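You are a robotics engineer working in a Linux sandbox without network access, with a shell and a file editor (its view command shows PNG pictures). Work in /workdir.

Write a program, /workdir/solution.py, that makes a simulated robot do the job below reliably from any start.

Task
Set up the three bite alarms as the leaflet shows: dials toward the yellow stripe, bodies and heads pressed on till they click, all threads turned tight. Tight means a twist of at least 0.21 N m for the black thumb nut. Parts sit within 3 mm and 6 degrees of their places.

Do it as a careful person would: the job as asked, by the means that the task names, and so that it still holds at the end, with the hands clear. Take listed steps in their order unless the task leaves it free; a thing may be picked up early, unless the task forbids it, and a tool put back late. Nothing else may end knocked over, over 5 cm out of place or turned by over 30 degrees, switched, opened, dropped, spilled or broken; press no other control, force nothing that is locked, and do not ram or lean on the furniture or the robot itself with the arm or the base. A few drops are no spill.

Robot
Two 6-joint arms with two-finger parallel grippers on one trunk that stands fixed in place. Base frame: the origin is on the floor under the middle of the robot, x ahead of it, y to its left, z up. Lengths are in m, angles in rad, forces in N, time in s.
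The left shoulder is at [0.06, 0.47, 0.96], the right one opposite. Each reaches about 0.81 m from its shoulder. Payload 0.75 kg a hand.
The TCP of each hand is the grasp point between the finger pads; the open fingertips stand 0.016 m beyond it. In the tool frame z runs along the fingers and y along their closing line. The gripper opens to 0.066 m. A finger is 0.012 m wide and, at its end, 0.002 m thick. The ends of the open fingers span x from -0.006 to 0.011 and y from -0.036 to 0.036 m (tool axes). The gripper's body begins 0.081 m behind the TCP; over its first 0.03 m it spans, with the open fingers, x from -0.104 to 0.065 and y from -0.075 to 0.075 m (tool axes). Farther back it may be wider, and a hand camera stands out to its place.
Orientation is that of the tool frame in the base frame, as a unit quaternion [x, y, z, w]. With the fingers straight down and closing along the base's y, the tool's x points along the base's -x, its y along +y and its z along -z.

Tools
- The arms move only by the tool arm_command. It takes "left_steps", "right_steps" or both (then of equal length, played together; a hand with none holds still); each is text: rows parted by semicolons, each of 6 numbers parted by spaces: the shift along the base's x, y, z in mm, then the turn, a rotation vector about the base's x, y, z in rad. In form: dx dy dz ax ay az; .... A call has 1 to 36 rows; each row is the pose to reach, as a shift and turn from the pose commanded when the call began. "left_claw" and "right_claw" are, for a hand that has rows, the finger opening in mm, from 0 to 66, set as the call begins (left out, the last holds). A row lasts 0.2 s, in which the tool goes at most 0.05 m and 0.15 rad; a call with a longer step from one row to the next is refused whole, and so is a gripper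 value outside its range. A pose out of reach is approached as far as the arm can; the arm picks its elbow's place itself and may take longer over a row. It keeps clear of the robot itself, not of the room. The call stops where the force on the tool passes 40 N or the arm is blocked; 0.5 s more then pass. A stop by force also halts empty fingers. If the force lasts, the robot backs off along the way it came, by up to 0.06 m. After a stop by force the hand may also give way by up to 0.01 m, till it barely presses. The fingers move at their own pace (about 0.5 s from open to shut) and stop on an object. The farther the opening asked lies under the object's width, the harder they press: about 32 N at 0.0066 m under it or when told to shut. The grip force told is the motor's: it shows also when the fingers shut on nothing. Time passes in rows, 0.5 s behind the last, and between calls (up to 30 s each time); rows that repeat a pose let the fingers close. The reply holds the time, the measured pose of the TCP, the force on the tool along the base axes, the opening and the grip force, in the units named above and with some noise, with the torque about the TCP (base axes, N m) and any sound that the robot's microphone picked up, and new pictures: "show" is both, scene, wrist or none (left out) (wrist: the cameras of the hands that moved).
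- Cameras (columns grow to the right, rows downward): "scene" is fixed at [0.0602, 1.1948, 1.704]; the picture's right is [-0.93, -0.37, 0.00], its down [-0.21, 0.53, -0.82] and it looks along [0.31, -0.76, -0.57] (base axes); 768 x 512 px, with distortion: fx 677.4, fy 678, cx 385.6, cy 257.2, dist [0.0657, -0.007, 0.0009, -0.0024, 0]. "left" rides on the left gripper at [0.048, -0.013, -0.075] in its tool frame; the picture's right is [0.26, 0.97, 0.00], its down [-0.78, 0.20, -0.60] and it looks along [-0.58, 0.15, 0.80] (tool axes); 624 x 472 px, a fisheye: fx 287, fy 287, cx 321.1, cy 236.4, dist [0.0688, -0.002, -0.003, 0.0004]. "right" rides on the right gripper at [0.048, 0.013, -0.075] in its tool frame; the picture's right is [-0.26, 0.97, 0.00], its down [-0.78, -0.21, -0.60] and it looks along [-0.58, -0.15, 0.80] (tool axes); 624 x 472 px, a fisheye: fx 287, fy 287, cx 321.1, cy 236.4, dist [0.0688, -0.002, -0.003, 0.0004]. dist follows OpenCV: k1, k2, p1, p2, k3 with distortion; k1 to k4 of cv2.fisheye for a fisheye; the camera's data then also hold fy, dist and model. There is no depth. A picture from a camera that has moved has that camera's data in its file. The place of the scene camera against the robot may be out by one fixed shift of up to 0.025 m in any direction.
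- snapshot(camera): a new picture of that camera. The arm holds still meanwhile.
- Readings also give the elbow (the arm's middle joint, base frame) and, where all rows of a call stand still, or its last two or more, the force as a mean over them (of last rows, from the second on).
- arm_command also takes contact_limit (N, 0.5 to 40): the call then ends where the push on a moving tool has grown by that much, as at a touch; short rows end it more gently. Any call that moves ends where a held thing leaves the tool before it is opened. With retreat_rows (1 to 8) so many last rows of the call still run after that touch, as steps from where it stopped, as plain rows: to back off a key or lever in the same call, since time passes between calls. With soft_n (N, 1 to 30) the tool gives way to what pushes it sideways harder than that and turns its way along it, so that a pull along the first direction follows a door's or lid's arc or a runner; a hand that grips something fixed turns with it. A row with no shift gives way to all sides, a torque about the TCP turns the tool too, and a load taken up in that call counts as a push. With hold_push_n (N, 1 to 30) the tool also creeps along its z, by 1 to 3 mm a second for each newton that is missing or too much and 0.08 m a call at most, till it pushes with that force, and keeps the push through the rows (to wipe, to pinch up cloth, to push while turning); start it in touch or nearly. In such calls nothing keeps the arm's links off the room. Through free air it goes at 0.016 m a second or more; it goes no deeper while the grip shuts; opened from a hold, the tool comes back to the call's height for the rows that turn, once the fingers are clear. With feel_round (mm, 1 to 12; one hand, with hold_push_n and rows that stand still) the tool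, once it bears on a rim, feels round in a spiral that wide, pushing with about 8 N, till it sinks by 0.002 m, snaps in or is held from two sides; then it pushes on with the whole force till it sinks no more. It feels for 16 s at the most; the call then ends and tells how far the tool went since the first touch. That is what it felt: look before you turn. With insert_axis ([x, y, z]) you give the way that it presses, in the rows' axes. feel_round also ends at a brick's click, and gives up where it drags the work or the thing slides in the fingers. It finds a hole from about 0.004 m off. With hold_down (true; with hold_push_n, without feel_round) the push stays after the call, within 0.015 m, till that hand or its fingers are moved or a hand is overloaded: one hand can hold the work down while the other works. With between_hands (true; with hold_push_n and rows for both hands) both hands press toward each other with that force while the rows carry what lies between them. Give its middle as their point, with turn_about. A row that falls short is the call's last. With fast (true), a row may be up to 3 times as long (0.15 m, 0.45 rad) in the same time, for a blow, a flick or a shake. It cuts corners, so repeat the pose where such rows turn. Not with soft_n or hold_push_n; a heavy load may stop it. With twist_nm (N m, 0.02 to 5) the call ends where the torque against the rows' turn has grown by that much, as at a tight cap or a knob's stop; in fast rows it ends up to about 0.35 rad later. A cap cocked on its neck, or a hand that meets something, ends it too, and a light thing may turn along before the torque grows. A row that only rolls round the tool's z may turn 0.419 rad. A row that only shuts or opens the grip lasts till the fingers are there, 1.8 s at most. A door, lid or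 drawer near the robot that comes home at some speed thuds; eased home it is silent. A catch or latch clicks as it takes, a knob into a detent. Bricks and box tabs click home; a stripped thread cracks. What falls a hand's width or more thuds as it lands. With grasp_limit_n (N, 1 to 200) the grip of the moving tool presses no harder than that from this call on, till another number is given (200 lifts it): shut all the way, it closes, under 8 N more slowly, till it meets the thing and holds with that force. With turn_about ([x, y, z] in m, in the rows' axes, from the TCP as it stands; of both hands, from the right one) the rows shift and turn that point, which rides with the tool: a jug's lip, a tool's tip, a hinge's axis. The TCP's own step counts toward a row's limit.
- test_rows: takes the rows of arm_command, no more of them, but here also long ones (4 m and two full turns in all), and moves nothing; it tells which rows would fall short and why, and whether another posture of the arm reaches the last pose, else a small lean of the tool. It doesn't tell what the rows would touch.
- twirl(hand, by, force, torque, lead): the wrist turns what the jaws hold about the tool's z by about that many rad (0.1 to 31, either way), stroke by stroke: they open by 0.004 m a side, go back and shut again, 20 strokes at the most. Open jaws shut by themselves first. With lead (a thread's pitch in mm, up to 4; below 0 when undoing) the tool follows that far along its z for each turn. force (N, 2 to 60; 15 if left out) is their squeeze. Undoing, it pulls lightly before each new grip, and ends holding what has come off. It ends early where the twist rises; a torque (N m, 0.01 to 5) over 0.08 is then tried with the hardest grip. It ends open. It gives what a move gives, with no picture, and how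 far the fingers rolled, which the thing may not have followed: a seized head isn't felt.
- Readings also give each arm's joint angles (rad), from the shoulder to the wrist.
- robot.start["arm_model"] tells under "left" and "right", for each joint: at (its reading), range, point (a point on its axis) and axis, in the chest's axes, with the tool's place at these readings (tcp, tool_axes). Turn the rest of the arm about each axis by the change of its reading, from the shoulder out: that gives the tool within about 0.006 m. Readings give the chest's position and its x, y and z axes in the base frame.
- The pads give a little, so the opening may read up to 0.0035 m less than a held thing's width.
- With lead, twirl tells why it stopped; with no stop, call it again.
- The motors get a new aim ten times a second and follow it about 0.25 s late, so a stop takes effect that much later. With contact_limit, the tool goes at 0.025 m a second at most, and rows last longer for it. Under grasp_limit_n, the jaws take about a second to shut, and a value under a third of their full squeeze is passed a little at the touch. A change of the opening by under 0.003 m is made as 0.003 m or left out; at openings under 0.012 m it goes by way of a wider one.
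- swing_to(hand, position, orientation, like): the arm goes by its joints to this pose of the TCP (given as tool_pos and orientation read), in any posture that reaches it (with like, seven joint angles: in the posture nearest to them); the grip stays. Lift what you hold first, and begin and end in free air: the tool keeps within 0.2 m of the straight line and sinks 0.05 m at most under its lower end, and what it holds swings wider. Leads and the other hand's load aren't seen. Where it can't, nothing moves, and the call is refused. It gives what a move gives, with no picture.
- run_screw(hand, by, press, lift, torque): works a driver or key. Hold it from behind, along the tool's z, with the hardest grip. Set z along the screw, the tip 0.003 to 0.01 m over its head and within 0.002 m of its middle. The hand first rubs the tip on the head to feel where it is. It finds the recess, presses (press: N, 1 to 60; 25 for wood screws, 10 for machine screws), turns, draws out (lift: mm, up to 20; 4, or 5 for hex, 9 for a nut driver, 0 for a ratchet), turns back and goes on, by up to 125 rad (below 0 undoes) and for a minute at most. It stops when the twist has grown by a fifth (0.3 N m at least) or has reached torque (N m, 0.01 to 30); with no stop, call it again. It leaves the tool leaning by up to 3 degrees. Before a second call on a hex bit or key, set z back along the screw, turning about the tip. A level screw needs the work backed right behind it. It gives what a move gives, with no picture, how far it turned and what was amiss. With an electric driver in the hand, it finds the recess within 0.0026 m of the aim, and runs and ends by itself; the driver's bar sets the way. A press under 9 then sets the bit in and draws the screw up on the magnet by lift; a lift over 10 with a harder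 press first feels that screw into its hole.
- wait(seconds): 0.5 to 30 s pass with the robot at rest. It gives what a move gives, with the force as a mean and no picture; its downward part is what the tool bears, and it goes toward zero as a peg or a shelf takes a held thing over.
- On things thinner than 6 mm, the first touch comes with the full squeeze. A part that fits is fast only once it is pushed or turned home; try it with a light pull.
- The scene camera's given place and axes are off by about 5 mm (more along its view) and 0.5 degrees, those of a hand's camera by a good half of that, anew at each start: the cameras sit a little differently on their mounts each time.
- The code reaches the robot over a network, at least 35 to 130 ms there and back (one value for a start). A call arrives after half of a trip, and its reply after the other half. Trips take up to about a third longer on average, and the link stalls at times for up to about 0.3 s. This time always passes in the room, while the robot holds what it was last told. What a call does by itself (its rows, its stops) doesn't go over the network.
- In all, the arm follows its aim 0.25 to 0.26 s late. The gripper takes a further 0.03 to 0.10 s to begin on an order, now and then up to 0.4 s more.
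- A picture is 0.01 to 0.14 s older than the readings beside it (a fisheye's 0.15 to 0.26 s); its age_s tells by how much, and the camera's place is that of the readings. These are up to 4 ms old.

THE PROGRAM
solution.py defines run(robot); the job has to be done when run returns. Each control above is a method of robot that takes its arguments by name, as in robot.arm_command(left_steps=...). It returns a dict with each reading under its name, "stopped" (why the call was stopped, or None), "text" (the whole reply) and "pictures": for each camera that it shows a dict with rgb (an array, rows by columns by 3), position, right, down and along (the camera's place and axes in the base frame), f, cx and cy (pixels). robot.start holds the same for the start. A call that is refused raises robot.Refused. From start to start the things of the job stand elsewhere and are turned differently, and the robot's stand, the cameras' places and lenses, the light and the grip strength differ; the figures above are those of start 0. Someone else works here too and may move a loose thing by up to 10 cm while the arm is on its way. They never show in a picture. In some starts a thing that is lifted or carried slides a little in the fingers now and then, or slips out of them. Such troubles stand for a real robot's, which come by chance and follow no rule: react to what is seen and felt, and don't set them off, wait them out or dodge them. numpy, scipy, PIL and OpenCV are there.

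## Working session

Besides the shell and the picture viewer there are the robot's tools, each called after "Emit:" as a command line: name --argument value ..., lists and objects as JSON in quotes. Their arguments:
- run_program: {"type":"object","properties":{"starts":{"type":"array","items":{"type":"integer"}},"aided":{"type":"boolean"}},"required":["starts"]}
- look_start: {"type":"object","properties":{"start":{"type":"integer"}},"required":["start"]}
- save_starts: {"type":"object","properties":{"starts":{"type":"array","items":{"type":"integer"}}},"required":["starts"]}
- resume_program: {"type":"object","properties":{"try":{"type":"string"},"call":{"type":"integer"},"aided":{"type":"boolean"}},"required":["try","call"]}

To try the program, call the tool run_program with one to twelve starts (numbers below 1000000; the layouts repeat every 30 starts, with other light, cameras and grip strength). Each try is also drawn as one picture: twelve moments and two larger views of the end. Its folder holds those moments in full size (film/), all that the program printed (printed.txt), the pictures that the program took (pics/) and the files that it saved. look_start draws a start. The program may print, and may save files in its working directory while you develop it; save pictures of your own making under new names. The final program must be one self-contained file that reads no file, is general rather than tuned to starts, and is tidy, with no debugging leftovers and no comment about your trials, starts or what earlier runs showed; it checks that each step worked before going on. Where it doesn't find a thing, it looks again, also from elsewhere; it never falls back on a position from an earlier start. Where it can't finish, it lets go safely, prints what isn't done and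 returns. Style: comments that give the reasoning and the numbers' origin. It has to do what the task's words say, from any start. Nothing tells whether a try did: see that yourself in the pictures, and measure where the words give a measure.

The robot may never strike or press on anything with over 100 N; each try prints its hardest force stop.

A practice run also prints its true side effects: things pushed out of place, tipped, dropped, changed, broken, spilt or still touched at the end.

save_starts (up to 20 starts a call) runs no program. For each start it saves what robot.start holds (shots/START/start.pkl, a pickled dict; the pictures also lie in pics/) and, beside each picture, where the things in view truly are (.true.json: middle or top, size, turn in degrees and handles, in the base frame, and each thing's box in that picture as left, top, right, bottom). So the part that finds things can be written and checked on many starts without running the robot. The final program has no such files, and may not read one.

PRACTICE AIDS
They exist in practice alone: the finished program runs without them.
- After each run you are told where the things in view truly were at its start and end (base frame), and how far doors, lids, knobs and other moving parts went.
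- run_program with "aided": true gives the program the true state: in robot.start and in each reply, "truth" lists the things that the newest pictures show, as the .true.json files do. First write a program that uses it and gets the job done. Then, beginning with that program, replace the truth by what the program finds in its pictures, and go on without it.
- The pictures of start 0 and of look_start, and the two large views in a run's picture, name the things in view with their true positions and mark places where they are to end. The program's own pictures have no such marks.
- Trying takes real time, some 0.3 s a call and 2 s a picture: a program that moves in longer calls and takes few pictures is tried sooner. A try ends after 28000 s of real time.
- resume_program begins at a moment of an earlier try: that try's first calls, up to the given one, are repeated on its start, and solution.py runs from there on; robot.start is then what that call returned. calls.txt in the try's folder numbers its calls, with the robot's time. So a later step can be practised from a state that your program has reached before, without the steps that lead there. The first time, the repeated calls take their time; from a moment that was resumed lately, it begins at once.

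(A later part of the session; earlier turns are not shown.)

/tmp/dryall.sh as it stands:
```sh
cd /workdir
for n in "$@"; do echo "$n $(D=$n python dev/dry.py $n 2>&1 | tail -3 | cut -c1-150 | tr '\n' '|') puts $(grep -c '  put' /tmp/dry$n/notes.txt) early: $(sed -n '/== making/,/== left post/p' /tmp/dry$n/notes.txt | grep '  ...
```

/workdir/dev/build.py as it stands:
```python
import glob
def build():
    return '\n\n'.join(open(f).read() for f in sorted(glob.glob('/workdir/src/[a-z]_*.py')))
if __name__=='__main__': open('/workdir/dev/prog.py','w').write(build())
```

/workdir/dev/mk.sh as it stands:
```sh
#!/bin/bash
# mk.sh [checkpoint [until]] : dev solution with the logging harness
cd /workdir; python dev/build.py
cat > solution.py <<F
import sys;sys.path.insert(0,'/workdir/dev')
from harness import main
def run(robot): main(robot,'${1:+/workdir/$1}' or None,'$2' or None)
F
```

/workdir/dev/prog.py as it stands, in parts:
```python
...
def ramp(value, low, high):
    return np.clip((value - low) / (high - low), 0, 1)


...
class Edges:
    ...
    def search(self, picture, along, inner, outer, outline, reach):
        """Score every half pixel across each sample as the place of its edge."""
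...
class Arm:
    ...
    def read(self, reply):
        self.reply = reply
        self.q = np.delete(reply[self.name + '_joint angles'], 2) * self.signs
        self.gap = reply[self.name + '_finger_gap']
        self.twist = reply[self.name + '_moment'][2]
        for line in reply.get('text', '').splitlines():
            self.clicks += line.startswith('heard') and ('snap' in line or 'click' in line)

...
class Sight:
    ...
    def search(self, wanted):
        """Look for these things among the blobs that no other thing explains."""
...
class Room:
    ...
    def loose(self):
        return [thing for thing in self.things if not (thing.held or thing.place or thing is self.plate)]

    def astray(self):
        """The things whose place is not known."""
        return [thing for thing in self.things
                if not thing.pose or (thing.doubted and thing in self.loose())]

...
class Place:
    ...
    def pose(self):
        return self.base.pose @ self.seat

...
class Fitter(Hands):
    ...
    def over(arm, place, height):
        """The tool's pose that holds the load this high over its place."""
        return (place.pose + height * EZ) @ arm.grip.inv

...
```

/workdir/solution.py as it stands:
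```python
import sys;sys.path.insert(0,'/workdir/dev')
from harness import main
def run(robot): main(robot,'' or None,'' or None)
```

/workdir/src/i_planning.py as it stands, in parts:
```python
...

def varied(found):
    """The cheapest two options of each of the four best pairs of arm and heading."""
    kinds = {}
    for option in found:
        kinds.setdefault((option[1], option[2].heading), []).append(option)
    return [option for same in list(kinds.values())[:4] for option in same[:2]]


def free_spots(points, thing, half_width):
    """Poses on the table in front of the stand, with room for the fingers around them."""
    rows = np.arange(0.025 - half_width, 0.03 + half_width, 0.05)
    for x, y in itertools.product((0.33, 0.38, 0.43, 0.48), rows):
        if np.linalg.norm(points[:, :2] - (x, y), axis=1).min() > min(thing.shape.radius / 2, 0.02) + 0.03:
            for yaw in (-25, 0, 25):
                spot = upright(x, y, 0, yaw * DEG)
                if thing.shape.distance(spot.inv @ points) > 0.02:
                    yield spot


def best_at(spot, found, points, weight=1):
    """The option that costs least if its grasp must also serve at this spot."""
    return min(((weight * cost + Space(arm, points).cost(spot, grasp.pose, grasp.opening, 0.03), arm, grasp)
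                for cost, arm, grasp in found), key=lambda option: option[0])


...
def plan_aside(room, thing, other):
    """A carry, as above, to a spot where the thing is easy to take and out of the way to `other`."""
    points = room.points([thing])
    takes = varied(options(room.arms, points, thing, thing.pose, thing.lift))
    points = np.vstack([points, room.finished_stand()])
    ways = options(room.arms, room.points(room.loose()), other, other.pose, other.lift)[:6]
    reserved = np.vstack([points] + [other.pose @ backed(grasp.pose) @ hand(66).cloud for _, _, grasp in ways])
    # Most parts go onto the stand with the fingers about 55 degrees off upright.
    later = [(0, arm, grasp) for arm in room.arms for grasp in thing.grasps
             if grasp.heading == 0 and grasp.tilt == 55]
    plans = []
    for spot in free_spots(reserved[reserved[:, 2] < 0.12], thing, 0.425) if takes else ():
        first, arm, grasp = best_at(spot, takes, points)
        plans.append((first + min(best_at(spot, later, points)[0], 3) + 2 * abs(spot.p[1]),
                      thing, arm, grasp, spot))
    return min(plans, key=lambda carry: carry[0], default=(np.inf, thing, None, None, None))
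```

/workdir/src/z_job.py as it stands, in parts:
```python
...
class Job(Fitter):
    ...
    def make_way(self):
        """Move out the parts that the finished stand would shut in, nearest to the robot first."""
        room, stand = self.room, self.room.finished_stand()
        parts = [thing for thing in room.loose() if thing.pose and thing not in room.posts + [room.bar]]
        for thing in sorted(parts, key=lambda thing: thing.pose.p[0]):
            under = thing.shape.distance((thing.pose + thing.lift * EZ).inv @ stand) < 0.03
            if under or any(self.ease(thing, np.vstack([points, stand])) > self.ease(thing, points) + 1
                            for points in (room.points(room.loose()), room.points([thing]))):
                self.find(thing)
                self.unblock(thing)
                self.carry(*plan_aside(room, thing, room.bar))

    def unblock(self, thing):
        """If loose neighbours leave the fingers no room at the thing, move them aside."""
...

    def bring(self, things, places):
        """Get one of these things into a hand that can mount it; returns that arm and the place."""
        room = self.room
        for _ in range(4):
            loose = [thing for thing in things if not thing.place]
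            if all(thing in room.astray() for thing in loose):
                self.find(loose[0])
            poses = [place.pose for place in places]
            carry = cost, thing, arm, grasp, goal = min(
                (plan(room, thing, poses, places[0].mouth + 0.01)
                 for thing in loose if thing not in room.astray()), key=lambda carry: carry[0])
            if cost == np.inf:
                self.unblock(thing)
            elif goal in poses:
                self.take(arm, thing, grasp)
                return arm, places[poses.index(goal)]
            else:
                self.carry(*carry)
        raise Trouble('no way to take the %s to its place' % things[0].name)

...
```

```bash
cd /workdir; export OMP_NUM_THREADS=1; cat > /tmp/sub.py <<'E'
def sub(p,*pairs):
    p='/workdir/src/'+p;s=open(p).read()
    for a,b in pairs:
        if isinstance(a,tuple): a=s[s.index(a[0]):s.index(a[1],s.index(a[0])) if a[1] else None]
        assert a in s,a
        s=s.replace(a,b)
    open(p,'w').write(s)
E
PYTHONPATH=/tmp python - <<'E'
from sub import sub
sub('i_planning.py',(("def varied(found):","def free_spots"),'''def varied(found):
    """Of the four best pairs of arm and heading, the cheapest option and two with other tilts."""
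    kinds = {}
    for option in found:
        same = kinds.setdefault((option[1], option[2].heading), [])
        if len(same) < 3 and all(abs(option[2].tilt - other[2].tilt) >= 15 for other in same):
            same.append(option)
    return sum(list(kinds.values())[:4], [])


def in_middle(point):
    """From 0 to 1: how far a point is in the strip that both arms reach, where they hand things over."""
    return ramp(abs(point[1]), 0.25, 0.15)


'''),("min(best_at(spot, later, points)[0], 3) + 2 * abs(spot.p[1])","min(best_at(spot, later, points)[0], 3) + 2 * in_middle(spot.p)"))
sub('z_job.py',("""                self.unblock(thing)
            elif goal""","""                self.unblock(thing)
                self.clear_middle(thing)
            elif goal"""),("    def bring(self",'''    def clear_middle(self, thing):
        """Make room to hand the thing over."""
        for other in self.room.loose():
            if other is not thing and other not in self.room.astray() and in_middle(other.pose.p) > 0.5:
                carry = plan_aside(self.room, other, thing)
                if carry[0] < np.inf and in_middle(carry[-1].p) < 0.5:
                    self.carry(*carry)

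    def bring(self'''))
E
dev/mk.sh; time (bash /tmp/dryall.sh 13 0 14 & bash /tmp/dryall.sh 15 27 4; wait); grep -A8 "== making" /tmp/dry{13,15,0,14,27,4}/notes.txt | grep "  put" | cut -c1-60
```

```text
15 dry: 55s cpu, 1012s robot| puts 9 early: green head left -90 30 26 [624. 279.   0.]|
13 dry: 60s cpu, 1023s robot| puts 10 early: green head left 0 10 26 [525. 317.   0.]|
27 dry: 53s cpu, 1027s robot| puts 9 early: blue body left 0 10 52 [584. 213.   0.]|
0 dry: 49s cpu, 982s robot| puts 7 early: green head left -90 10 26 [541. 275.   0.]|
4 dry: 50s cpu, 1005s robot| puts 8 early: green head left -90 10 26 [528. 236.   0.]|
14 dry: 59s cpu, 1011s robot| puts 8 early: 
/tmp/dry13/notes.txt- 11   put [330. 250.   0.] [-0.2  0.2  
/tmp/dry13/notes.txt- 20   put [380.  -0.   0.] [-0.5 -0.5  
/tmp/dry15/notes.txt- 11   put [380. 450.   0.] [-0.5 -0.1  
/tmp/dry15/notes.txt- 20   put [380.  -0.   0.] [-0.4 -0.6  
/tmp/dry0/notes.txt- 11   put [380. 450.   0.] [-0.2 -0.   0
/tmp/dry0/notes.txt- 20   put [380. -50.   0.] [-0.4 -0.6  0
/tmp/dry14/notes.txt- 12   put [430. -50.   0.] [-1.  -0.2  
/tmp/dry27/notes.txt- 11   put [480. 450.   0.] [-0.4  1.1  
/tmp/dry27/notes.txt- 20   put [ 380. -100.    0.] [-0.4 -0.
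/tmp/dry4/notes.txt- 11   put [430. 450.   0.] [-0.2 -0.   0
/tmp/dry4/notes.txt- 20   put [ 330. -100.    0.] [-0.3 -0.5
real	2m50.911s
user	5m26.507s
sys	0m2.097s
```

```bash
cd /workdir; dev/mk.sh; cat solution.py; grep -n "VAR\|PAR\[" src/*; ls runs | tail -3; df -h /workdir | tail -1
```

```text
import sys;sys.path.insert(0,'/workdir/dev')
from harness import main
def run(robot): main(robot,'' or None,'' or None)
020_start7
020_start8
020_start9
/dev/vda        252G  3.2G   78G   4% /
```

Emit:
run_program --starts '[10,11,12,13,14,15,16,17,18,19]' --aided true

```text
start 10: the program ran to its end; ended at 1725 s after 507 calls; force stops 0; side effects: none; picture: runs/021_start10/film.png
truly, at the start (base frame, m): square post middle [0.61, -0.218, 0.81], turned -90.0 degrees; square post middle [0.61, -0.282, 0.81], turned -90.0 degrees; buzz bar middle [0.484, 0.056, 0.754], turned -81.0 degrees; alarm battery middle [0.399, -0.319, 0.764], turned -66.0 degrees; alarm battery middle [0.417, -0.266, 0.764], turned -107.0 degrees; alarm battery middle [0.595, -0.385, 0.764], turned -107.0 degrees; black thumb nut middle [0.341, -0.117, 0.748], turned -101.0 degrees; black thumb nut middle [0.357, -0.267, 0.748], turned -106.0 degrees; red alarm body middle [0.36, 0.318, 0.773], turned -58.0 degrees; red alarm head middle [0.651, 0.47, 0.77], turned -86.0 degrees; green alarm body middle [0.442, 0.433, 0.773], turned -125.0 degrees; green alarm head middle [0.637, 0.276, 0.77], turned -88.0 degrees; blue alarm body middle [0.373, 0.167, 0.773], turned -124.0 degrees; blue alarm head middle [0.443, 0.352, 0.77], turned -57.0 degrees
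truly, at the end (base frame, m): square post middle [0.59, -0.02, 0.812], turned 179.0 degrees; square post middle [0.59, 0.12, 0.812], turned -2.0 degrees; buzz bar middle [0.59, 0.049, 0.862], turned -90.0 degrees; black thumb nut middle [0.59, 0.12, 0.87], turned -67.0 degrees; black thumb nut middle [0.59, -0.02, 0.87], turned -66.0 degrees; red alarm body middle [0.591, 0.189, 0.895], turned -90.0 degrees; red alarm head middle [0.591, 0.189, 0.954], turned -91.0 degrees; green alarm body middle [0.59, 0.049, 0.895], turned -90.0 degrees; green alarm head middle [0.59, 0.049, 0.954], turned -90.0 degrees; blue alarm body middle [0.589, -0.091, 0.895], turned -90.0 degrees; blue alarm head middle [0.589, -0.091, 0.954], turned -90.0 degrees
blue battery: the battery does not go in
blue head: the blue head does not go in

start 11: the program ran to its end; ended at 1732 s after 527 calls; force stops 0; side effects: none; picture: runs/021_start11/film.png
truly, at the start (base frame, m): square post middle [0.61, -0.218, 0.81], turned -90.0 degrees; square post middle [0.61, -0.282, 0.81], turned -90.0 degrees; buzz bar middle [0.495, 0.043, 0.754], turned -90.0 degrees; alarm battery middle [0.483, -0.331, 0.764], turned -74.0 degrees; alarm battery middle [0.591, -0.42, 0.764], turned -62.0 degrees; alarm battery middle [0.73, -0.352, 0.764], turned -119.0 degrees; black thumb nut middle [0.396, -0.156, 0.748], turned -67.0 degrees; black thumb nut middle [0.599, -0.145, 0.748], turned -84.0 degrees; red alarm body middle [0.468, 0.37, 0.773], turned -68.0 degrees; red alarm head middle [0.523, 0.474, 0.77], turned -100.0 degrees; green alarm body middle [0.343, 0.363, 0.773], turned -65.0 degrees; green alarm head middle [0.603, 0.239, 0.77], turned -77.0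 degrees; blue alarm body middle [0.409, 0.229, 0.773], turned -72.0 degrees; blue alarm head middle [0.634, 0.305, 0.77], turned -103.0 degrees
truly, at the end (base frame, m): square post middle [0.59, -0.02, 0.812], turned 179.0 degrees; square post middle [0.59, 0.12, 0.812], turned -2.0 degrees; buzz bar middle [0.59, 0.049, 0.862], turned -90.0 degrees; alarm battery middle [0.59, -0.091, 0.926], turned 90.0 degrees; black thumb nut middle [0.59, 0.12, 0.87], turned -70.0 degrees; black thumb nut middle [0.59, -0.02, 0.87], turned -107.0 degrees; red alarm body middle [0.591, 0.189, 0.895], turned -90.0 degrees; red alarm head middle [0.591, 0.189, 0.954], turned -89.0 degrees; green alarm body middle [0.59, 0.049, 0.895], turned -91.0 degrees; green alarm head middle [0.59, 0.049, 0.954], turned -91.0 degrees; blue alarm body middle [0.59, -0.091, 0.895], turned -90.0 degrees; blue alarm head middle [0.59, -0.091, 0.954], turned -90.0 degrees
green battery: the battery slipped out of the fingers
blue battery: the battery is not where it was

start 12: the program ran to its end; ended at 1466 s after 435 calls; force stops 1, the hardest at 40 N; side effects: none; picture: runs/021_start12/film.png
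truly, at the start (base frame, m): square post middle [0.61, -0.218, 0.81], turned -90.0 degrees; square post middle [0.61, -0.282, 0.81], turned -90.0 degrees; buzz bar middle [0.498, 0.026, 0.754], turned -75.0 degrees; alarm battery middle [0.54, -0.316, 0.764], turned -75.0 degrees; alarm battery middle [0.491, -0.366, 0.764], turned -122.0 degrees; alarm battery middle [0.605, -0.348, 0.764], turned -65.0 degrees; black thumb nut middle [0.401, -0.157, 0.748], turned -59.0 degrees; black thumb nut middle [0.526, -0.189, 0.748], turned -71.0 degrees; red alarm body middle [0.373, 0.274, 0.773], turned -98.0 degrees; red alarm head middle [0.497, 0.382, 0.77], turned -82.0 degrees; green alarm body middle [0.408, 0.387, 0.773], turned -56.0 degrees; green alarm head middle [0.612, 0.321, 0.77], turned -87.0 degrees; blue alarm body middle [0.593, 0.213, 0.773], turned -81.0 degrees; blue alarm head middle [0.483, 0.304, 0.77], turned -123.0 degrees
truly, at the end (base frame, m): square post middle [0.59, -0.02, 0.812], turned 178.0 degrees; square post middle [0.59, 0.12, 0.812], turned -2.0 degrees; buzz bar middle [0.59, 0.051, 0.862], turned -90.0 degrees; alarm battery middle [0.54, -0.316, 0.764], turned -75.0 degrees; alarm battery middle [0.491, -0.366, 0.764], turned -122.0 degrees; alarm battery middle [0.605, -0.348, 0.764], turned -65.0 degrees; black thumb nut middle [0.59, 0.12, 0.87], turned -45.0 degrees; black thumb nut middle [0.59, -0.02, 0.87], turned -60.0 degrees; red alarm body middle [0.59, 0.191, 0.895], turned -90.0 degrees; red alarm head middle [0.497, 0.382, 0.77], turned -82.0 degrees; green alarm body middle [0.364, 0.253, 0.756], turned -43.0 degrees; green alarm head middle [0.612, 0.321, 0.77], turned -87.0 degrees; blue alarm body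 middle [0.334, 0.352, 0.773], turned -66.0 degrees; blue alarm head middle [0.483, 0.304, 0.77], turned -123.0 degrees
green body: the green body slipped out of the fingers
green body: the green body slipped out of the fingers
green body: the green body is nowhere to be seen
green body: the green body is nowhere to be seen
green body: the green body is nowhere to be seen
green body: the green body is nowhere to be seen
'==',name,'clock %.0f real %.0f wait %.0f'%(LINK.last['clock'],time.time()-T0,LINK.wait));g(H,name,*a);H.done.append(name);checkpoint(H,name);end()
                                                                                                   ~^^^^^^^^^^^
  File "/workdir/dev/prog.py", line 1953, in insist
    raise Defeat('%s did not work out' % name)
prog.Defeat: green body did not work out

start 13: the program ran to its end; ended at 741 s after 208 calls; force stops 0; side effects: none; picture: runs/021_start13/film.png
truly, at the start (base frame, m): square post middle [0.61, -0.168, 0.81], turned -90.0 degrees; square post middle [0.61, -0.232, 0.81], turned -90.0 degrees; buzz bar middle [0.499, 0.094, 0.754], turned -99.0 degrees; alarm battery middle [0.422, -0.352, 0.764], turned -92.0 degrees; alarm battery middle [0.548, -0.264, 0.764], turned -73.0 degrees; alarm battery middle [0.481, -0.345, 0.764], turned -114.0 degrees; black thumb nut middle [0.419, -0.094, 0.748], turned -77.0 degrees; black thumb nut middle [0.413, -0.217, 0.748], turned -108.0 degrees; red alarm body middle [0.388, 0.327, 0.773], turned -100.0 degrees; red alarm head middle [0.475, 0.415, 0.77], turned -127.0 degrees; green alarm body middle [0.389, 0.426, 0.773], turned -97.0 degrees; green alarm head middle [0.525, 0.317, 0.77], turned -117.0 degrees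; blue alarm body middle [0.426, 0.264, 0.773], turned -86.0 degrees; blue alarm head middle [0.539, 0.431, 0.77], turned -89.0 degrees
truly, at the end (base frame, m): square post middle [0.282, 0.026, 0.748], turned -61.0 degrees; square post middle [0.59, 0.17, 0.812], turned 0.0 degrees; buzz bar middle [0.499, 0.094, 0.754], turned -99.0 degrees; alarm battery middle [0.422, -0.352, 0.764], turned -92.0 degrees; alarm battery middle [0.548, -0.264, 0.764], turned -73.0 degrees; alarm battery middle [0.481, -0.345, 0.764], turned -114.0 degrees; black thumb nut middle [0.419, -0.094, 0.748], turned -77.0 degrees; black thumb nut middle [0.413, -0.217, 0.748], turned -108.0 degrees; red alarm body middle [0.388, 0.327, 0.773], turned -100.0 degrees; red alarm head middle [0.475, 0.415, 0.77], turned -127.0 degrees; green alarm body middle [0.389, 0.426, 0.773], turned -97.0 degrees; green alarm head middle [0.329, 0.245, 0.77], turned -66.0 degrees; blue alarm body middle [0.426, 0.264, 0.773], turned -86.0 degrees; blue alarm head middle [0.539, 0.431, 0.77], turned -89.0 degrees
right post: the post does not go in
right post: the post does not go home
right post: the post is nowhere to be seen
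right post: the post is nowhere to be seen
right post: the post is nowhere to be seen
right post: the post is nowhere to be seen
'==',name,'clock %.0f real %.0f wait %.0f'%(LINK.last['clock'],time.time()-T0,LINK.wait));g(H,name,*a);H.done.append(name);checkpoint(H,name);end()
                                                                                                   ~^^^^^^^^^^^
  File "/workdir/dev/prog.py", line 1953, in insist
    raise Defeat('%s did not work out' % name)
prog.Defeat: right post did not work out

start 14: the program ran to its end; ended at 1837 s after 528 calls; force stops 0; side effects: none; picture: runs/021_start14/film.png
truly, at the start (base frame, m): square post middle [0.61, -0.218, 0.81], turned -90.0 degrees; square post middle [0.61, -0.282, 0.81], turned -90.0 degrees; buzz bar middle [0.448, 0.078, 0.754], turned -68.0 degrees; alarm battery middle [0.529, -0.237, 0.764], turned -77.0 degrees; alarm battery middle [0.538, -0.375, 0.764], turned -127.0 degrees; alarm battery middle [0.483, -0.372, 0.764], turned -92.0 degrees; black thumb nut middle [0.435, -0.176, 0.748], turned -100.0 degrees; black thumb nut middle [0.459, -0.244, 0.748], turned -120.0 degrees; red alarm body middle [0.379, 0.369, 0.773], turned -121.0 degrees; red alarm head middle [0.518, 0.366, 0.77], turned -97.0 degrees; green alarm body middle [0.482, 0.43, 0.773], turned -89.0 degrees; green alarm head middle [0.595, 0.306, 0.77], turned -101.0 degrees; blue alarm body middle [0.331, 0.164, 0.773], turned -95.0 degrees; blue alarm head middle [0.574, 0.372, 0.77], turned -76.0 degrees
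truly, at the end (base frame, m): square post middle [0.59, -0.02, 0.812], turned 177.0 degrees; square post middle [0.59, 0.12, 0.812], turned -2.0 degrees; buzz bar middle [0.59, 0.05, 0.862], turned -90.0 degrees; black thumb nut middle [0.59, -0.02, 0.87], turned -23.0 degrees; red alarm body middle [0.59, 0.19, 0.895], turned -90.0 degrees; red alarm head middle [0.589, 0.19, 0.954], turned -90.0 degrees; green alarm body middle [0.59, 0.05, 0.895], turned -90.0 degrees; green alarm head middle [0.59, 0.05, 0.954], turned -91.0 degrees; blue alarm body middle [0.59, -0.09, 0.895], turned -90.0 degrees; blue alarm head middle [0.59, -0.09, 0.954], turned -90.0 degrees
right post: the post does not go in
right post: the post does not go in

start 15: the program ran to its end; ended at 1664 s after 527 calls; force stops 0; side effects: none; picture: runs/021_start15/film.png
truly, at the start (base frame, m): square post middle [0.61, -0.168, 0.81], turned -90.0 degrees; square post middle [0.61, -0.232, 0.81], turned -90.0 degrees; buzz bar middle [0.464, 0.109, 0.754], turned -91.0 degrees; alarm battery middle [0.378, -0.241, 0.764], turned -87.0 degrees; alarm battery middle [0.554, -0.215, 0.764], turned -96.0 degrees; alarm battery middle [0.594, -0.341, 0.764], turned -84.0 degrees; black thumb nut middle [0.472, -0.164, 0.748], turned -80.0 degrees; black thumb nut middle [0.359, -0.131, 0.748], turned -102.0 degrees; red alarm body middle [0.403, 0.373, 0.773], turned -100.0 degrees; red alarm head middle [0.483, 0.434, 0.77], turned -117.0 degrees; green alarm body middle [0.517, 0.568, 0.773], turned -96.0 degrees; green alarm head middle [0.624, 0.279, 0.77], turned -82.0 degrees; blue alarm body middle [0.336, 0.238, 0.773], turned -68.0 degrees; blue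 alarm head middle [0.496, 0.337, 0.77], turned -54.0 degrees
truly, at the end (base frame, m): square post middle [0.59, 0.03, 0.812], turned -2.0 degrees; square post middle [0.59, 0.17, 0.812], turned -2.0 degrees; buzz bar middle [0.59, 0.101, 0.862], turned -90.0 degrees; black thumb nut middle [0.59, 0.03, 0.87], turned -47.0 degrees; black thumb nut middle [0.59, 0.17, 0.87], turned 152.0 degrees; red alarm body middle [0.59, 0.241, 0.895], turned -90.0 degrees; red alarm head middle [0.59, 0.241, 0.954], turned -90.0 degrees; green alarm body middle [0.59, 0.101, 0.895], turned -90.0 degrees; green alarm head middle [0.59, 0.101, 0.954], turned -90.0 degrees; blue alarm body middle [0.591, -0.039, 0.895], turned -89.0 degrees; blue alarm head middle [0.591, -0.039, 0.954], turned -90.0 degrees
making way: the green head is not where it was

start 16: the program ran to its end; ended at 88 s after 26 calls; force stops 0; side effects: none; picture: runs/021_start16/film.png
truly, at the start (base frame, m): square post middle [0.61, -0.218, 0.81], turned -90.0 degrees; square post middle [0.61, -0.282, 0.81], turned -90.0 degrees; buzz bar middle [0.435, 0.029, 0.754], turned -80.0 degrees; alarm battery middle [0.394, -0.237, 0.764], turned -94.0 degrees; alarm battery middle [0.671, -0.255, 0.764], turned -71.0 degrees; alarm battery middle [0.714, -0.32, 0.764], turned -52.0 degrees; black thumb nut middle [0.46, -0.187, 0.748], turned -102.0 degrees; black thumb nut middle [0.456, -0.322, 0.748], turned -72.0 degrees; red alarm body middle [0.369, 0.325, 0.773], turned -71.0 degrees; red alarm head middle [0.574, 0.485, 0.77], turned -93.0 degrees; green alarm body middle [0.494, 0.504, 0.773], turned -74.0 degrees; green alarm head middle [0.54, 0.287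, 0.77], turned -74.0 degrees; blue alarm body middle [0.475, 0.252, 0.773], turned -66.0 degrees; blue alarm head middle [0.523, 0.401, 0.77], turned -105.0 degrees
truly, at the end (base frame, m): square post middle [0.61, -0.218, 0.81], turned -90.0 degrees; square post middle [0.61, -0.282, 0.81], turned -90.0 degrees; buzz bar middle [0.435, 0.029, 0.754], turned -80.0 degrees; alarm battery middle [0.394, -0.237, 0.764], turned -94.0 degrees; alarm battery middle [0.671, -0.255, 0.764], turned -71.0 degrees; alarm battery middle [0.714, -0.32, 0.764], turned -52.0 degrees; black thumb nut middle [0.46, -0.187, 0.748], turned -102.0 degrees; black thumb nut middle [0.456, -0.322, 0.748], turned -72.0 degrees; red alarm body middle [0.369, 0.325, 0.773], turned -71.0 degrees; red alarm head middle [0.574, 0.485, 0.77], turned -93.0 degrees; green alarm body middle [0.494, 0.504, 0.773], turned -74.0 degrees; green alarm head middle [0.54, 0.287, 0.77], turned -74.0 degrees; blue alarm body middle [0.475, 0.252, 0.773], turned -66.0 degrees; blue alarm head middle [0.523, 0.401, 0.77], turned -105.0 degrees; leaflet middle [0.756, 0.463, 0.873], turned -84.0 degrees
 ~~~~~~~~~~~~~~~~~~~~~~~~^^
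  File "/workdir/dev/prog.py", line 1287, in finished_stand
    return np.vstack([self.plate.pose @ (thing.shape.cloud + np.array([0, y, z]) * MM)
                      ~~~~~~~~~~~~~~~~^~~~~~~~~~~~~~~~~~~~~~~~~~~~~~~~~~~~~~~~~~~~~~~~
ValueError: matmul: Input operand 0 does not have enough dimensions (has 0, gufunc core with signature (n?,k),(k,m?)->(n?,m?) requires 1)

start 17: the program ran to its end; ended at 1842 s after 561 calls; force stops 1, the hardest at 40 N; side effects: none; picture: runs/021_start17/film.png
truly, at the start (base frame, m): square post middle [0.61, -0.218, 0.81], turned -90.0 degrees; square post middle [0.61, -0.282, 0.81], turned -90.0 degrees; buzz bar middle [0.418, 0.013, 0.754], turned -96.0 degrees; alarm battery middle [0.493, -0.389, 0.764], turned -71.0 degrees; alarm battery middle [0.542, -0.312, 0.764], turned -111.0 degrees; alarm battery middle [0.702, -0.25, 0.764], turned -104.0 degrees; black thumb nut middle [0.515, -0.089, 0.748], turned -127.0 degrees; black thumb nut middle [0.413, -0.265, 0.748], turned -57.0 degrees; red alarm body middle [0.492, 0.381, 0.773], turned -118.0 degrees; red alarm head middle [0.611, 0.486, 0.77], turned -52.0 degrees; green alarm body middle [0.353, 0.342, 0.773], turned -117.0 degrees; green alarm head middle [0.498, 0.283, 0.77], turned -76.0 degrees; blue alarm body middle [0.588, 0.232, 0.773], turned -85.0 degrees; blue alarm head middle [0.561, 0.355, 0.77], turned -96.0 degrees
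truly, at the end (base frame, m): square post middle [0.59, -0.02, 0.812], turned 178.0 degrees; square post middle [0.59, 0.12, 0.812], turned -2.0 degrees; buzz bar middle [0.591, 0.049, 0.862], turned -90.0 degrees; black thumb nut middle [0.59, -0.02, 0.87], turned -94.0 degrees; black thumb nut middle [0.59, 0.12, 0.87], turned -92.0 degrees; red alarm body middle [0.591, 0.189, 0.895], turned -90.0 degrees; red alarm head middle [0.591, 0.189, 0.954], turned -91.0 degrees; green alarm body middle [0.591, 0.049, 0.895], turned -90.0 degrees; green alarm head middle [0.591, 0.049, 0.954], turned -90.0 degrees; blue alarm body middle [0.59, -0.091, 0.895], turned -90.0 degrees; blue alarm head middle [0.59, -0.091, 0.954], turned -90.0 degrees
right post: the post does not go in
green head: the green head does not go in

start 18: the program ran to its end; ended at 1865 s after 547 calls; force stops 0; side effects: none; picture: runs/021_start18/film.png
truly, at the start (base frame, m): square post middle [0.61, -0.218, 0.81], turned -90.0 degrees; square post middle [0.61, -0.282, 0.81], turned -90.0 degrees; buzz bar middle [0.447, 0.027, 0.754], turned -106.0 degrees; alarm battery middle [0.428, -0.307, 0.764], turned -82.0 degrees; alarm battery middle [0.523, -0.419, 0.764], turned -113.0 degrees; alarm battery middle [0.568, -0.343, 0.764], turned -115.0 degrees; black thumb nut middle [0.536, -0.195, 0.748], turned -63.0 degrees; black thumb nut middle [0.402, -0.259, 0.748], turned -99.0 degrees; red alarm body middle [0.351, 0.354, 0.773], turned -86.0 degrees; red alarm head middle [0.636, 0.369, 0.77], turned -102.0 degrees; green alarm body middle [0.453, 0.433, 0.773], turned -107.0 degrees; green alarm head middle [0.475, 0.281, 0.77], turned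 -78.0 degrees; blue alarm body middle [0.343, 0.171, 0.773], turned -101.0 degrees; blue alarm head middle [0.55, 0.32, 0.77], turned -124.0 degrees
truly, at the end (base frame, m): square post middle [0.59, -0.02, 0.812], turned 179.0 degrees; square post middle [0.59, 0.12, 0.812], turned -2.0 degrees; buzz bar middle [0.59, 0.049, 0.862], turned -90.0 degrees; alarm battery middle [0.59, -0.091, 0.926], turned -91.0 degrees; black thumb nut middle [0.589, -0.02, 0.87], turned -42.0 degrees; black thumb nut middle [0.589, 0.12, 0.87], turned -72.0 degrees; red alarm body middle [0.59, 0.189, 0.895], turned -90.0 degrees; red alarm head middle [0.59, 0.189, 0.954], turned -90.0 degrees; green alarm body middle [0.59, 0.049, 0.895], turned -91.0 degrees; green alarm head middle [0.59, 0.049, 0.954], turned -91.0 degrees; blue alarm body middle [0.59, -0.091, 0.895], turned -90.0 degrees; blue alarm head middle [0.59, -0.091, 0.954], turned -90.0 degrees
bar: the bar does not go home
red head: the red head does not go in
green head: the green head does not go in

start 19: the program ran to its end; ended at 1666 s after 515 calls; force stops 1, the hardest at 40 N; side effects: none; picture: runs/021_start19/film.png
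truly, at the start (base frame, m): square post middle [0.61, -0.218, 0.81], turned -90.0 degrees; square post middle [0.61, -0.282, 0.81], turned -90.0 degrees; buzz bar middle [0.432, 0.074, 0.754], turned -92.0 degrees; alarm battery middle [0.437, -0.366, 0.764], turned -108.0 degrees; alarm battery middle [0.565, -0.37, 0.764], turned -70.0 degrees; alarm battery middle [0.571, -0.31, 0.764], turned -94.0 degrees; black thumb nut middle [0.41, -0.135, 0.748], turned -102.0 degrees; black thumb nut middle [0.403, -0.264, 0.748], turned -81.0 degrees; red alarm body middle [0.357, 0.341, 0.773], turned -74.0 degrees; red alarm head middle [0.45, 0.346, 0.77], turned -63.0 degrees; green alarm body middle [0.497, 0.449, 0.773], turned -84.0 degrees; green alarm head middle [0.507, 0.289, 0.77], turned -89.0 degrees; blue alarm body middle [0.34, 0.25, 0.773], turned -93.0 degrees; blue alarm head middle [0.569, 0.345, 0.77], turned -109.0 degrees
truly, at the end (base frame, m): square post middle [0.59, -0.02, 0.812], turned 178.0 degrees; square post middle [0.59, 0.12, 0.812], turned -2.0 degrees; buzz bar middle [0.591, 0.049, 0.862], turned -90.0 degrees; black thumb nut middle [0.59, 0.12, 0.87], turned -71.0 degrees; black thumb nut middle [0.59, -0.02, 0.87], turned -38.0 degrees; red alarm body middle [0.592, 0.189, 0.895], turned -90.0 degrees; red alarm head middle [0.592, 0.189, 0.954], turned -89.0 degrees; green alarm body middle [0.591, 0.049, 0.895], turned -91.0 degrees; green alarm head middle [0.591, 0.049, 0.954], turned -91.0 degrees; blue alarm body middle [0.59, -0.091, 0.895], turned -90.0 degrees; blue alarm head middle [0.59, -0.091, 0.954], turned -90.0 degrees
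red battery: the battery slipped out of the fingers
```

```bash
cd /workdir; cat > dev/pecks.py <<'E'
"""pecks.py RUNPREFIX [kind]: one line per carry that ended in pecks"""
import sys,re,glob
for run in sorted(glob.glob('/workdir/runs/%s*'%sys.argv[1])):
    cur=None;out=[]
    for line in open(run+'/notes.txt'):
        w=line.split()
        if len(w)>1 and w[1]=='take': cur=dict(t=' '.join(line[:line.index('[')].split()[2:]),n=w[0],e=[],s=[],x='');out.append(cur)
        m=re.match(r'\s*(\d+)\s+(enter|seat|snap) \[(.*?)\].*base (\w+) (\S+)(?:.*TRUE \[(.*?)\] err \[(.*?)\] t(\d+))?',line)
        if m and cur: cur['e' if m[2]=='enter' else 's'].append(m)
        if 'PRINT' in line and cur: cur['x']+=' !'+line.split(': ')[-1].strip()[4:]
    f=lambda s:','.join('%d'%float(v) for v in s.split()) if s else '?'
    for c in out:
        if (len(c['e'])>int(sys.argv[3]) or c['x']) and re.search(sys.argv[2],c['t']):
            print(run.split('start')[1],c['n'],c['t'],'x%d'%len(c['e']),' '.join('(%s|%s%s)'%(f(m[6]),f(m[7]),'' if m[4]=='seen' else ' '+m[4][0]) for m in c['e'][:4]),c['x'])
E
python dev/pecks.py 021 . 3; for k in post bar nut body battery head; do echo $k $(python dev/pecks.py 021 $k 0 | grep -o " x[0-9]*" | tr -d ' x' | sort -n | uniq -c | awk '{printf "%s:%s ",$2,$1}'); done
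```

```text
10 32 post left -90 30 85 x4 (-2,1,31|2,1,-1) (-3,-1,32|3,0,-1) (-5,-2,32|2,1,0) (-1,0,25|1,1,0) 
10 391 battery right 90 65 38 x14 (0,0,24|1,-2,2) (-1,3,25|1,-2,2) (1,-2,26|1,-2,1) (-1,3,25|0,-1,2)  !battery does not go in
10 468 blue head right 0 50 26 x14 (-1,-1,3|0,1,0) (1,-1,3|0,0,1) (-1,1,3|0,0,0) (2,-1,3|0,0,1)  !blue head does not go in
11 416 battery right 0 10 38 x0   !battery slipped out of the fingers
11 431 battery left 0 60 38 x6 (1,1,25|-1,0,1) (2,1,25|-1,-1,2) (2,2,25|-2,-1,2) (2,0,25|-1,0,2) 
11 449 battery right 0 45 38 x0   !battery is not where it was
11 467 red head left -90 55 26 x4 (0,0,2|0,-1,1) (0,2,3|0,-1,0) (0,4,3|-1,-2,0) (0,0,0|0,-1,0) 
12 320 green body left 0 10 52 x0   !green body slipped out of the fingers
12 328 green body left 0 10 52 x0   !green body slipped out of the fingers !green body is nowhere to be seen !green body is nowhere to be seen !green body is nowhere to be seen !green body is nowhere to be seen
13 29 post left -90 25 85 x4 (-3,0,32|2,0,-1) (-1,-1,30|2,1,0) (-5,-2,32|2,0,-1) (-1,0,26|2,0,0) 
13 55 post left 180 50 60 x14 (0,1,30|1,-1,0) (0,1,31|1,0,-1) (-3,-1,32|1,0,0) (0,1,30|1,0,0)  !post does not go in
13 83 post left 180 50 60 x1 (-8,-1,32|6,1,-5)  !post does not go home !post is nowhere to be seen !post is nowhere to be seen !post is nowhere to be seen !post is nowhere to be seen
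14 33 post right 90 55 60 x14 (1,-1,30|1,0,0) (-2,2,32|1,-1,0) (-3,1,32|1,-1,0) (1,0,30|1,-1,0)  !post does not go in
14 58 post right 90 50 60 x14 (0,-1,30|1,0,0) (0,0,30|1,0,1) (-4,2,32|1,-1,0) (0,0,30|2,0,0)  !post does not go in
14 463 red head left 0 20 26 x7 (1,1,3|-1,0,1) (1,1,3|-1,-1,1) (0,0,3|-1,-1,1) (3,0,3|-1,0,1) 
14 489 green head left 0 55 26 x6 (-2,-1,3|0,0,0) (2,1,3|0,0,1) (-3,0,3|0,-1,0) (3,2,3|0,0,1) 
15 13 green head left -90 30 26 x0   !green head is not where it was
17 47 post right 90 50 85 x14 (-3,-1,32|1,-1,-1) (1,-1,31|2,0,0) (-5,2,32|3,-1,0) (-2,2,32|3,0,0)  !post does not go in
17 351 red body left 0 20 40 x4 (-2,-1,14|0,1,-1) (-1,0,14|0,0,-1) (-2,0,14|0,1,-1) (1,1,4|-1,0,-1) 
17 497 green head left 0 55 26 x14 (-1,1,3|1,-1,1) (-1,0,3|0,0,0) (-2,0,3|0,0,1) (2,2,3|0,-1,1)  !green head does not go in
17 524 green head left 0 55 26 x4 (1,1,3|-1,-1,1) (0,1,3|0,0,1) (-1,1,3|-1,0,1) (1,0,0|-1,-1,1) 
18 32 post right 90 55 60 x4 (0,-1,30|1,0,1) (-1,0,31|2,0,0) (-5,2,32|2,0,1) (-1,-1,25|1,0,1) 
18 48 bar left 0 50 21 x1 (0,1,21|0,1,1)  !bar does not go home
18 349 green body left 0 55 52 x12 (-3,1,14|2,-1,-1) (-1,1,13|2,0,-1) (-4,-2,14|2,0,-1) (1,1,13|1,0,-1) 
18 449 red head left 0 30 26 x14 (1,1,3|-1,-1,1) (1,1,3|0,-1,1) (-1,0,3|0,-1,1) (3,1,3|-1,-1,0)  !red head does not go in
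18 487 green head left 0 55 26 x14 (-1,-2,3|1,-1,1) (0,1,3|0,0,1) (-1,1,3|0,-1,1) (2,2,3|0,-1,1)  !green head does not go in
19 381 battery right 90 10 38 x0   !battery slipped out of the fingers
19 473 green head left 0 55 26 x6 (1,-1,3|0,-1,1) (0,-1,3|0,-1,1) (-2,0,3|0,0,1) (3,2,3|0,0,1) 
post 1:14 2:1 4:3 14:4
bar 1:8 2:1
nut 1:14 2:2
body 0:2 1:19 2:1 4:1 12:1
battery 0:3 1:11 2:7 3:2 6:1 14:1
head 0:1 1:8 2:7 3:1 4:2 6:2 7:1 14:4
```

```bash
cd /workdir; ls; wc -l src/*.py; ls dev; ls runs | tail -30; nproc; free -g
```

```text
dev
pics
runs
shots
solution.py
src
start0
   86 src/a_base.py
  126 src/b_shape.py
  156 src/c_things.py
  222 src/d_vision.py
   56 src/e_linkage.py
  201 src/f_arm.py
  353 src/g_room.py
   95 src/h_looking.py
  192 src/i_planning.py
  152 src/j_skills.py
  185 src/k_mounting.py
  118 src/z_job.py
 1942 total
__pycache__
build.py
camlib.py
cpl.py
data.py
dry.py
ex1.py
ex2.py
ex3.py
ex4.py
ex5.py
exlib.py
fakesim.py
fitall.py
fitbat.py
fitbody.py
fithead.py
fitparts.py
harness.py
kin0.py
lag.py
ld.py
loadtest.py
mk.sh
mont.py
pecks.py
prog.py
replay.py
rl.py
rs.py
survey.py
sv.py
t_survey.py
view.py
viz.py
x1.py
x2.py
x3.py
x4.py
x5.py
x6.py
x7.py
xl.py
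zoom.py
013_start0
014_start0
015_start0
016_start0
017_start0
018_start0
019_start0
019_start1
019_start3
019_start4
020_start0
020_start1
020_start2
020_start3
020_start4
020_start5
020_start6
020_start7
020_start8
020_start9
021_start10
021_start11
021_start12
021_start13
021_start14
021_start15
021_start16
021_start17
021_start18
021_start19
2
               total        used        free      shared  buff/cache   available
Mem:               3           0           3           0           0           3
Swap:              0           0           0
```

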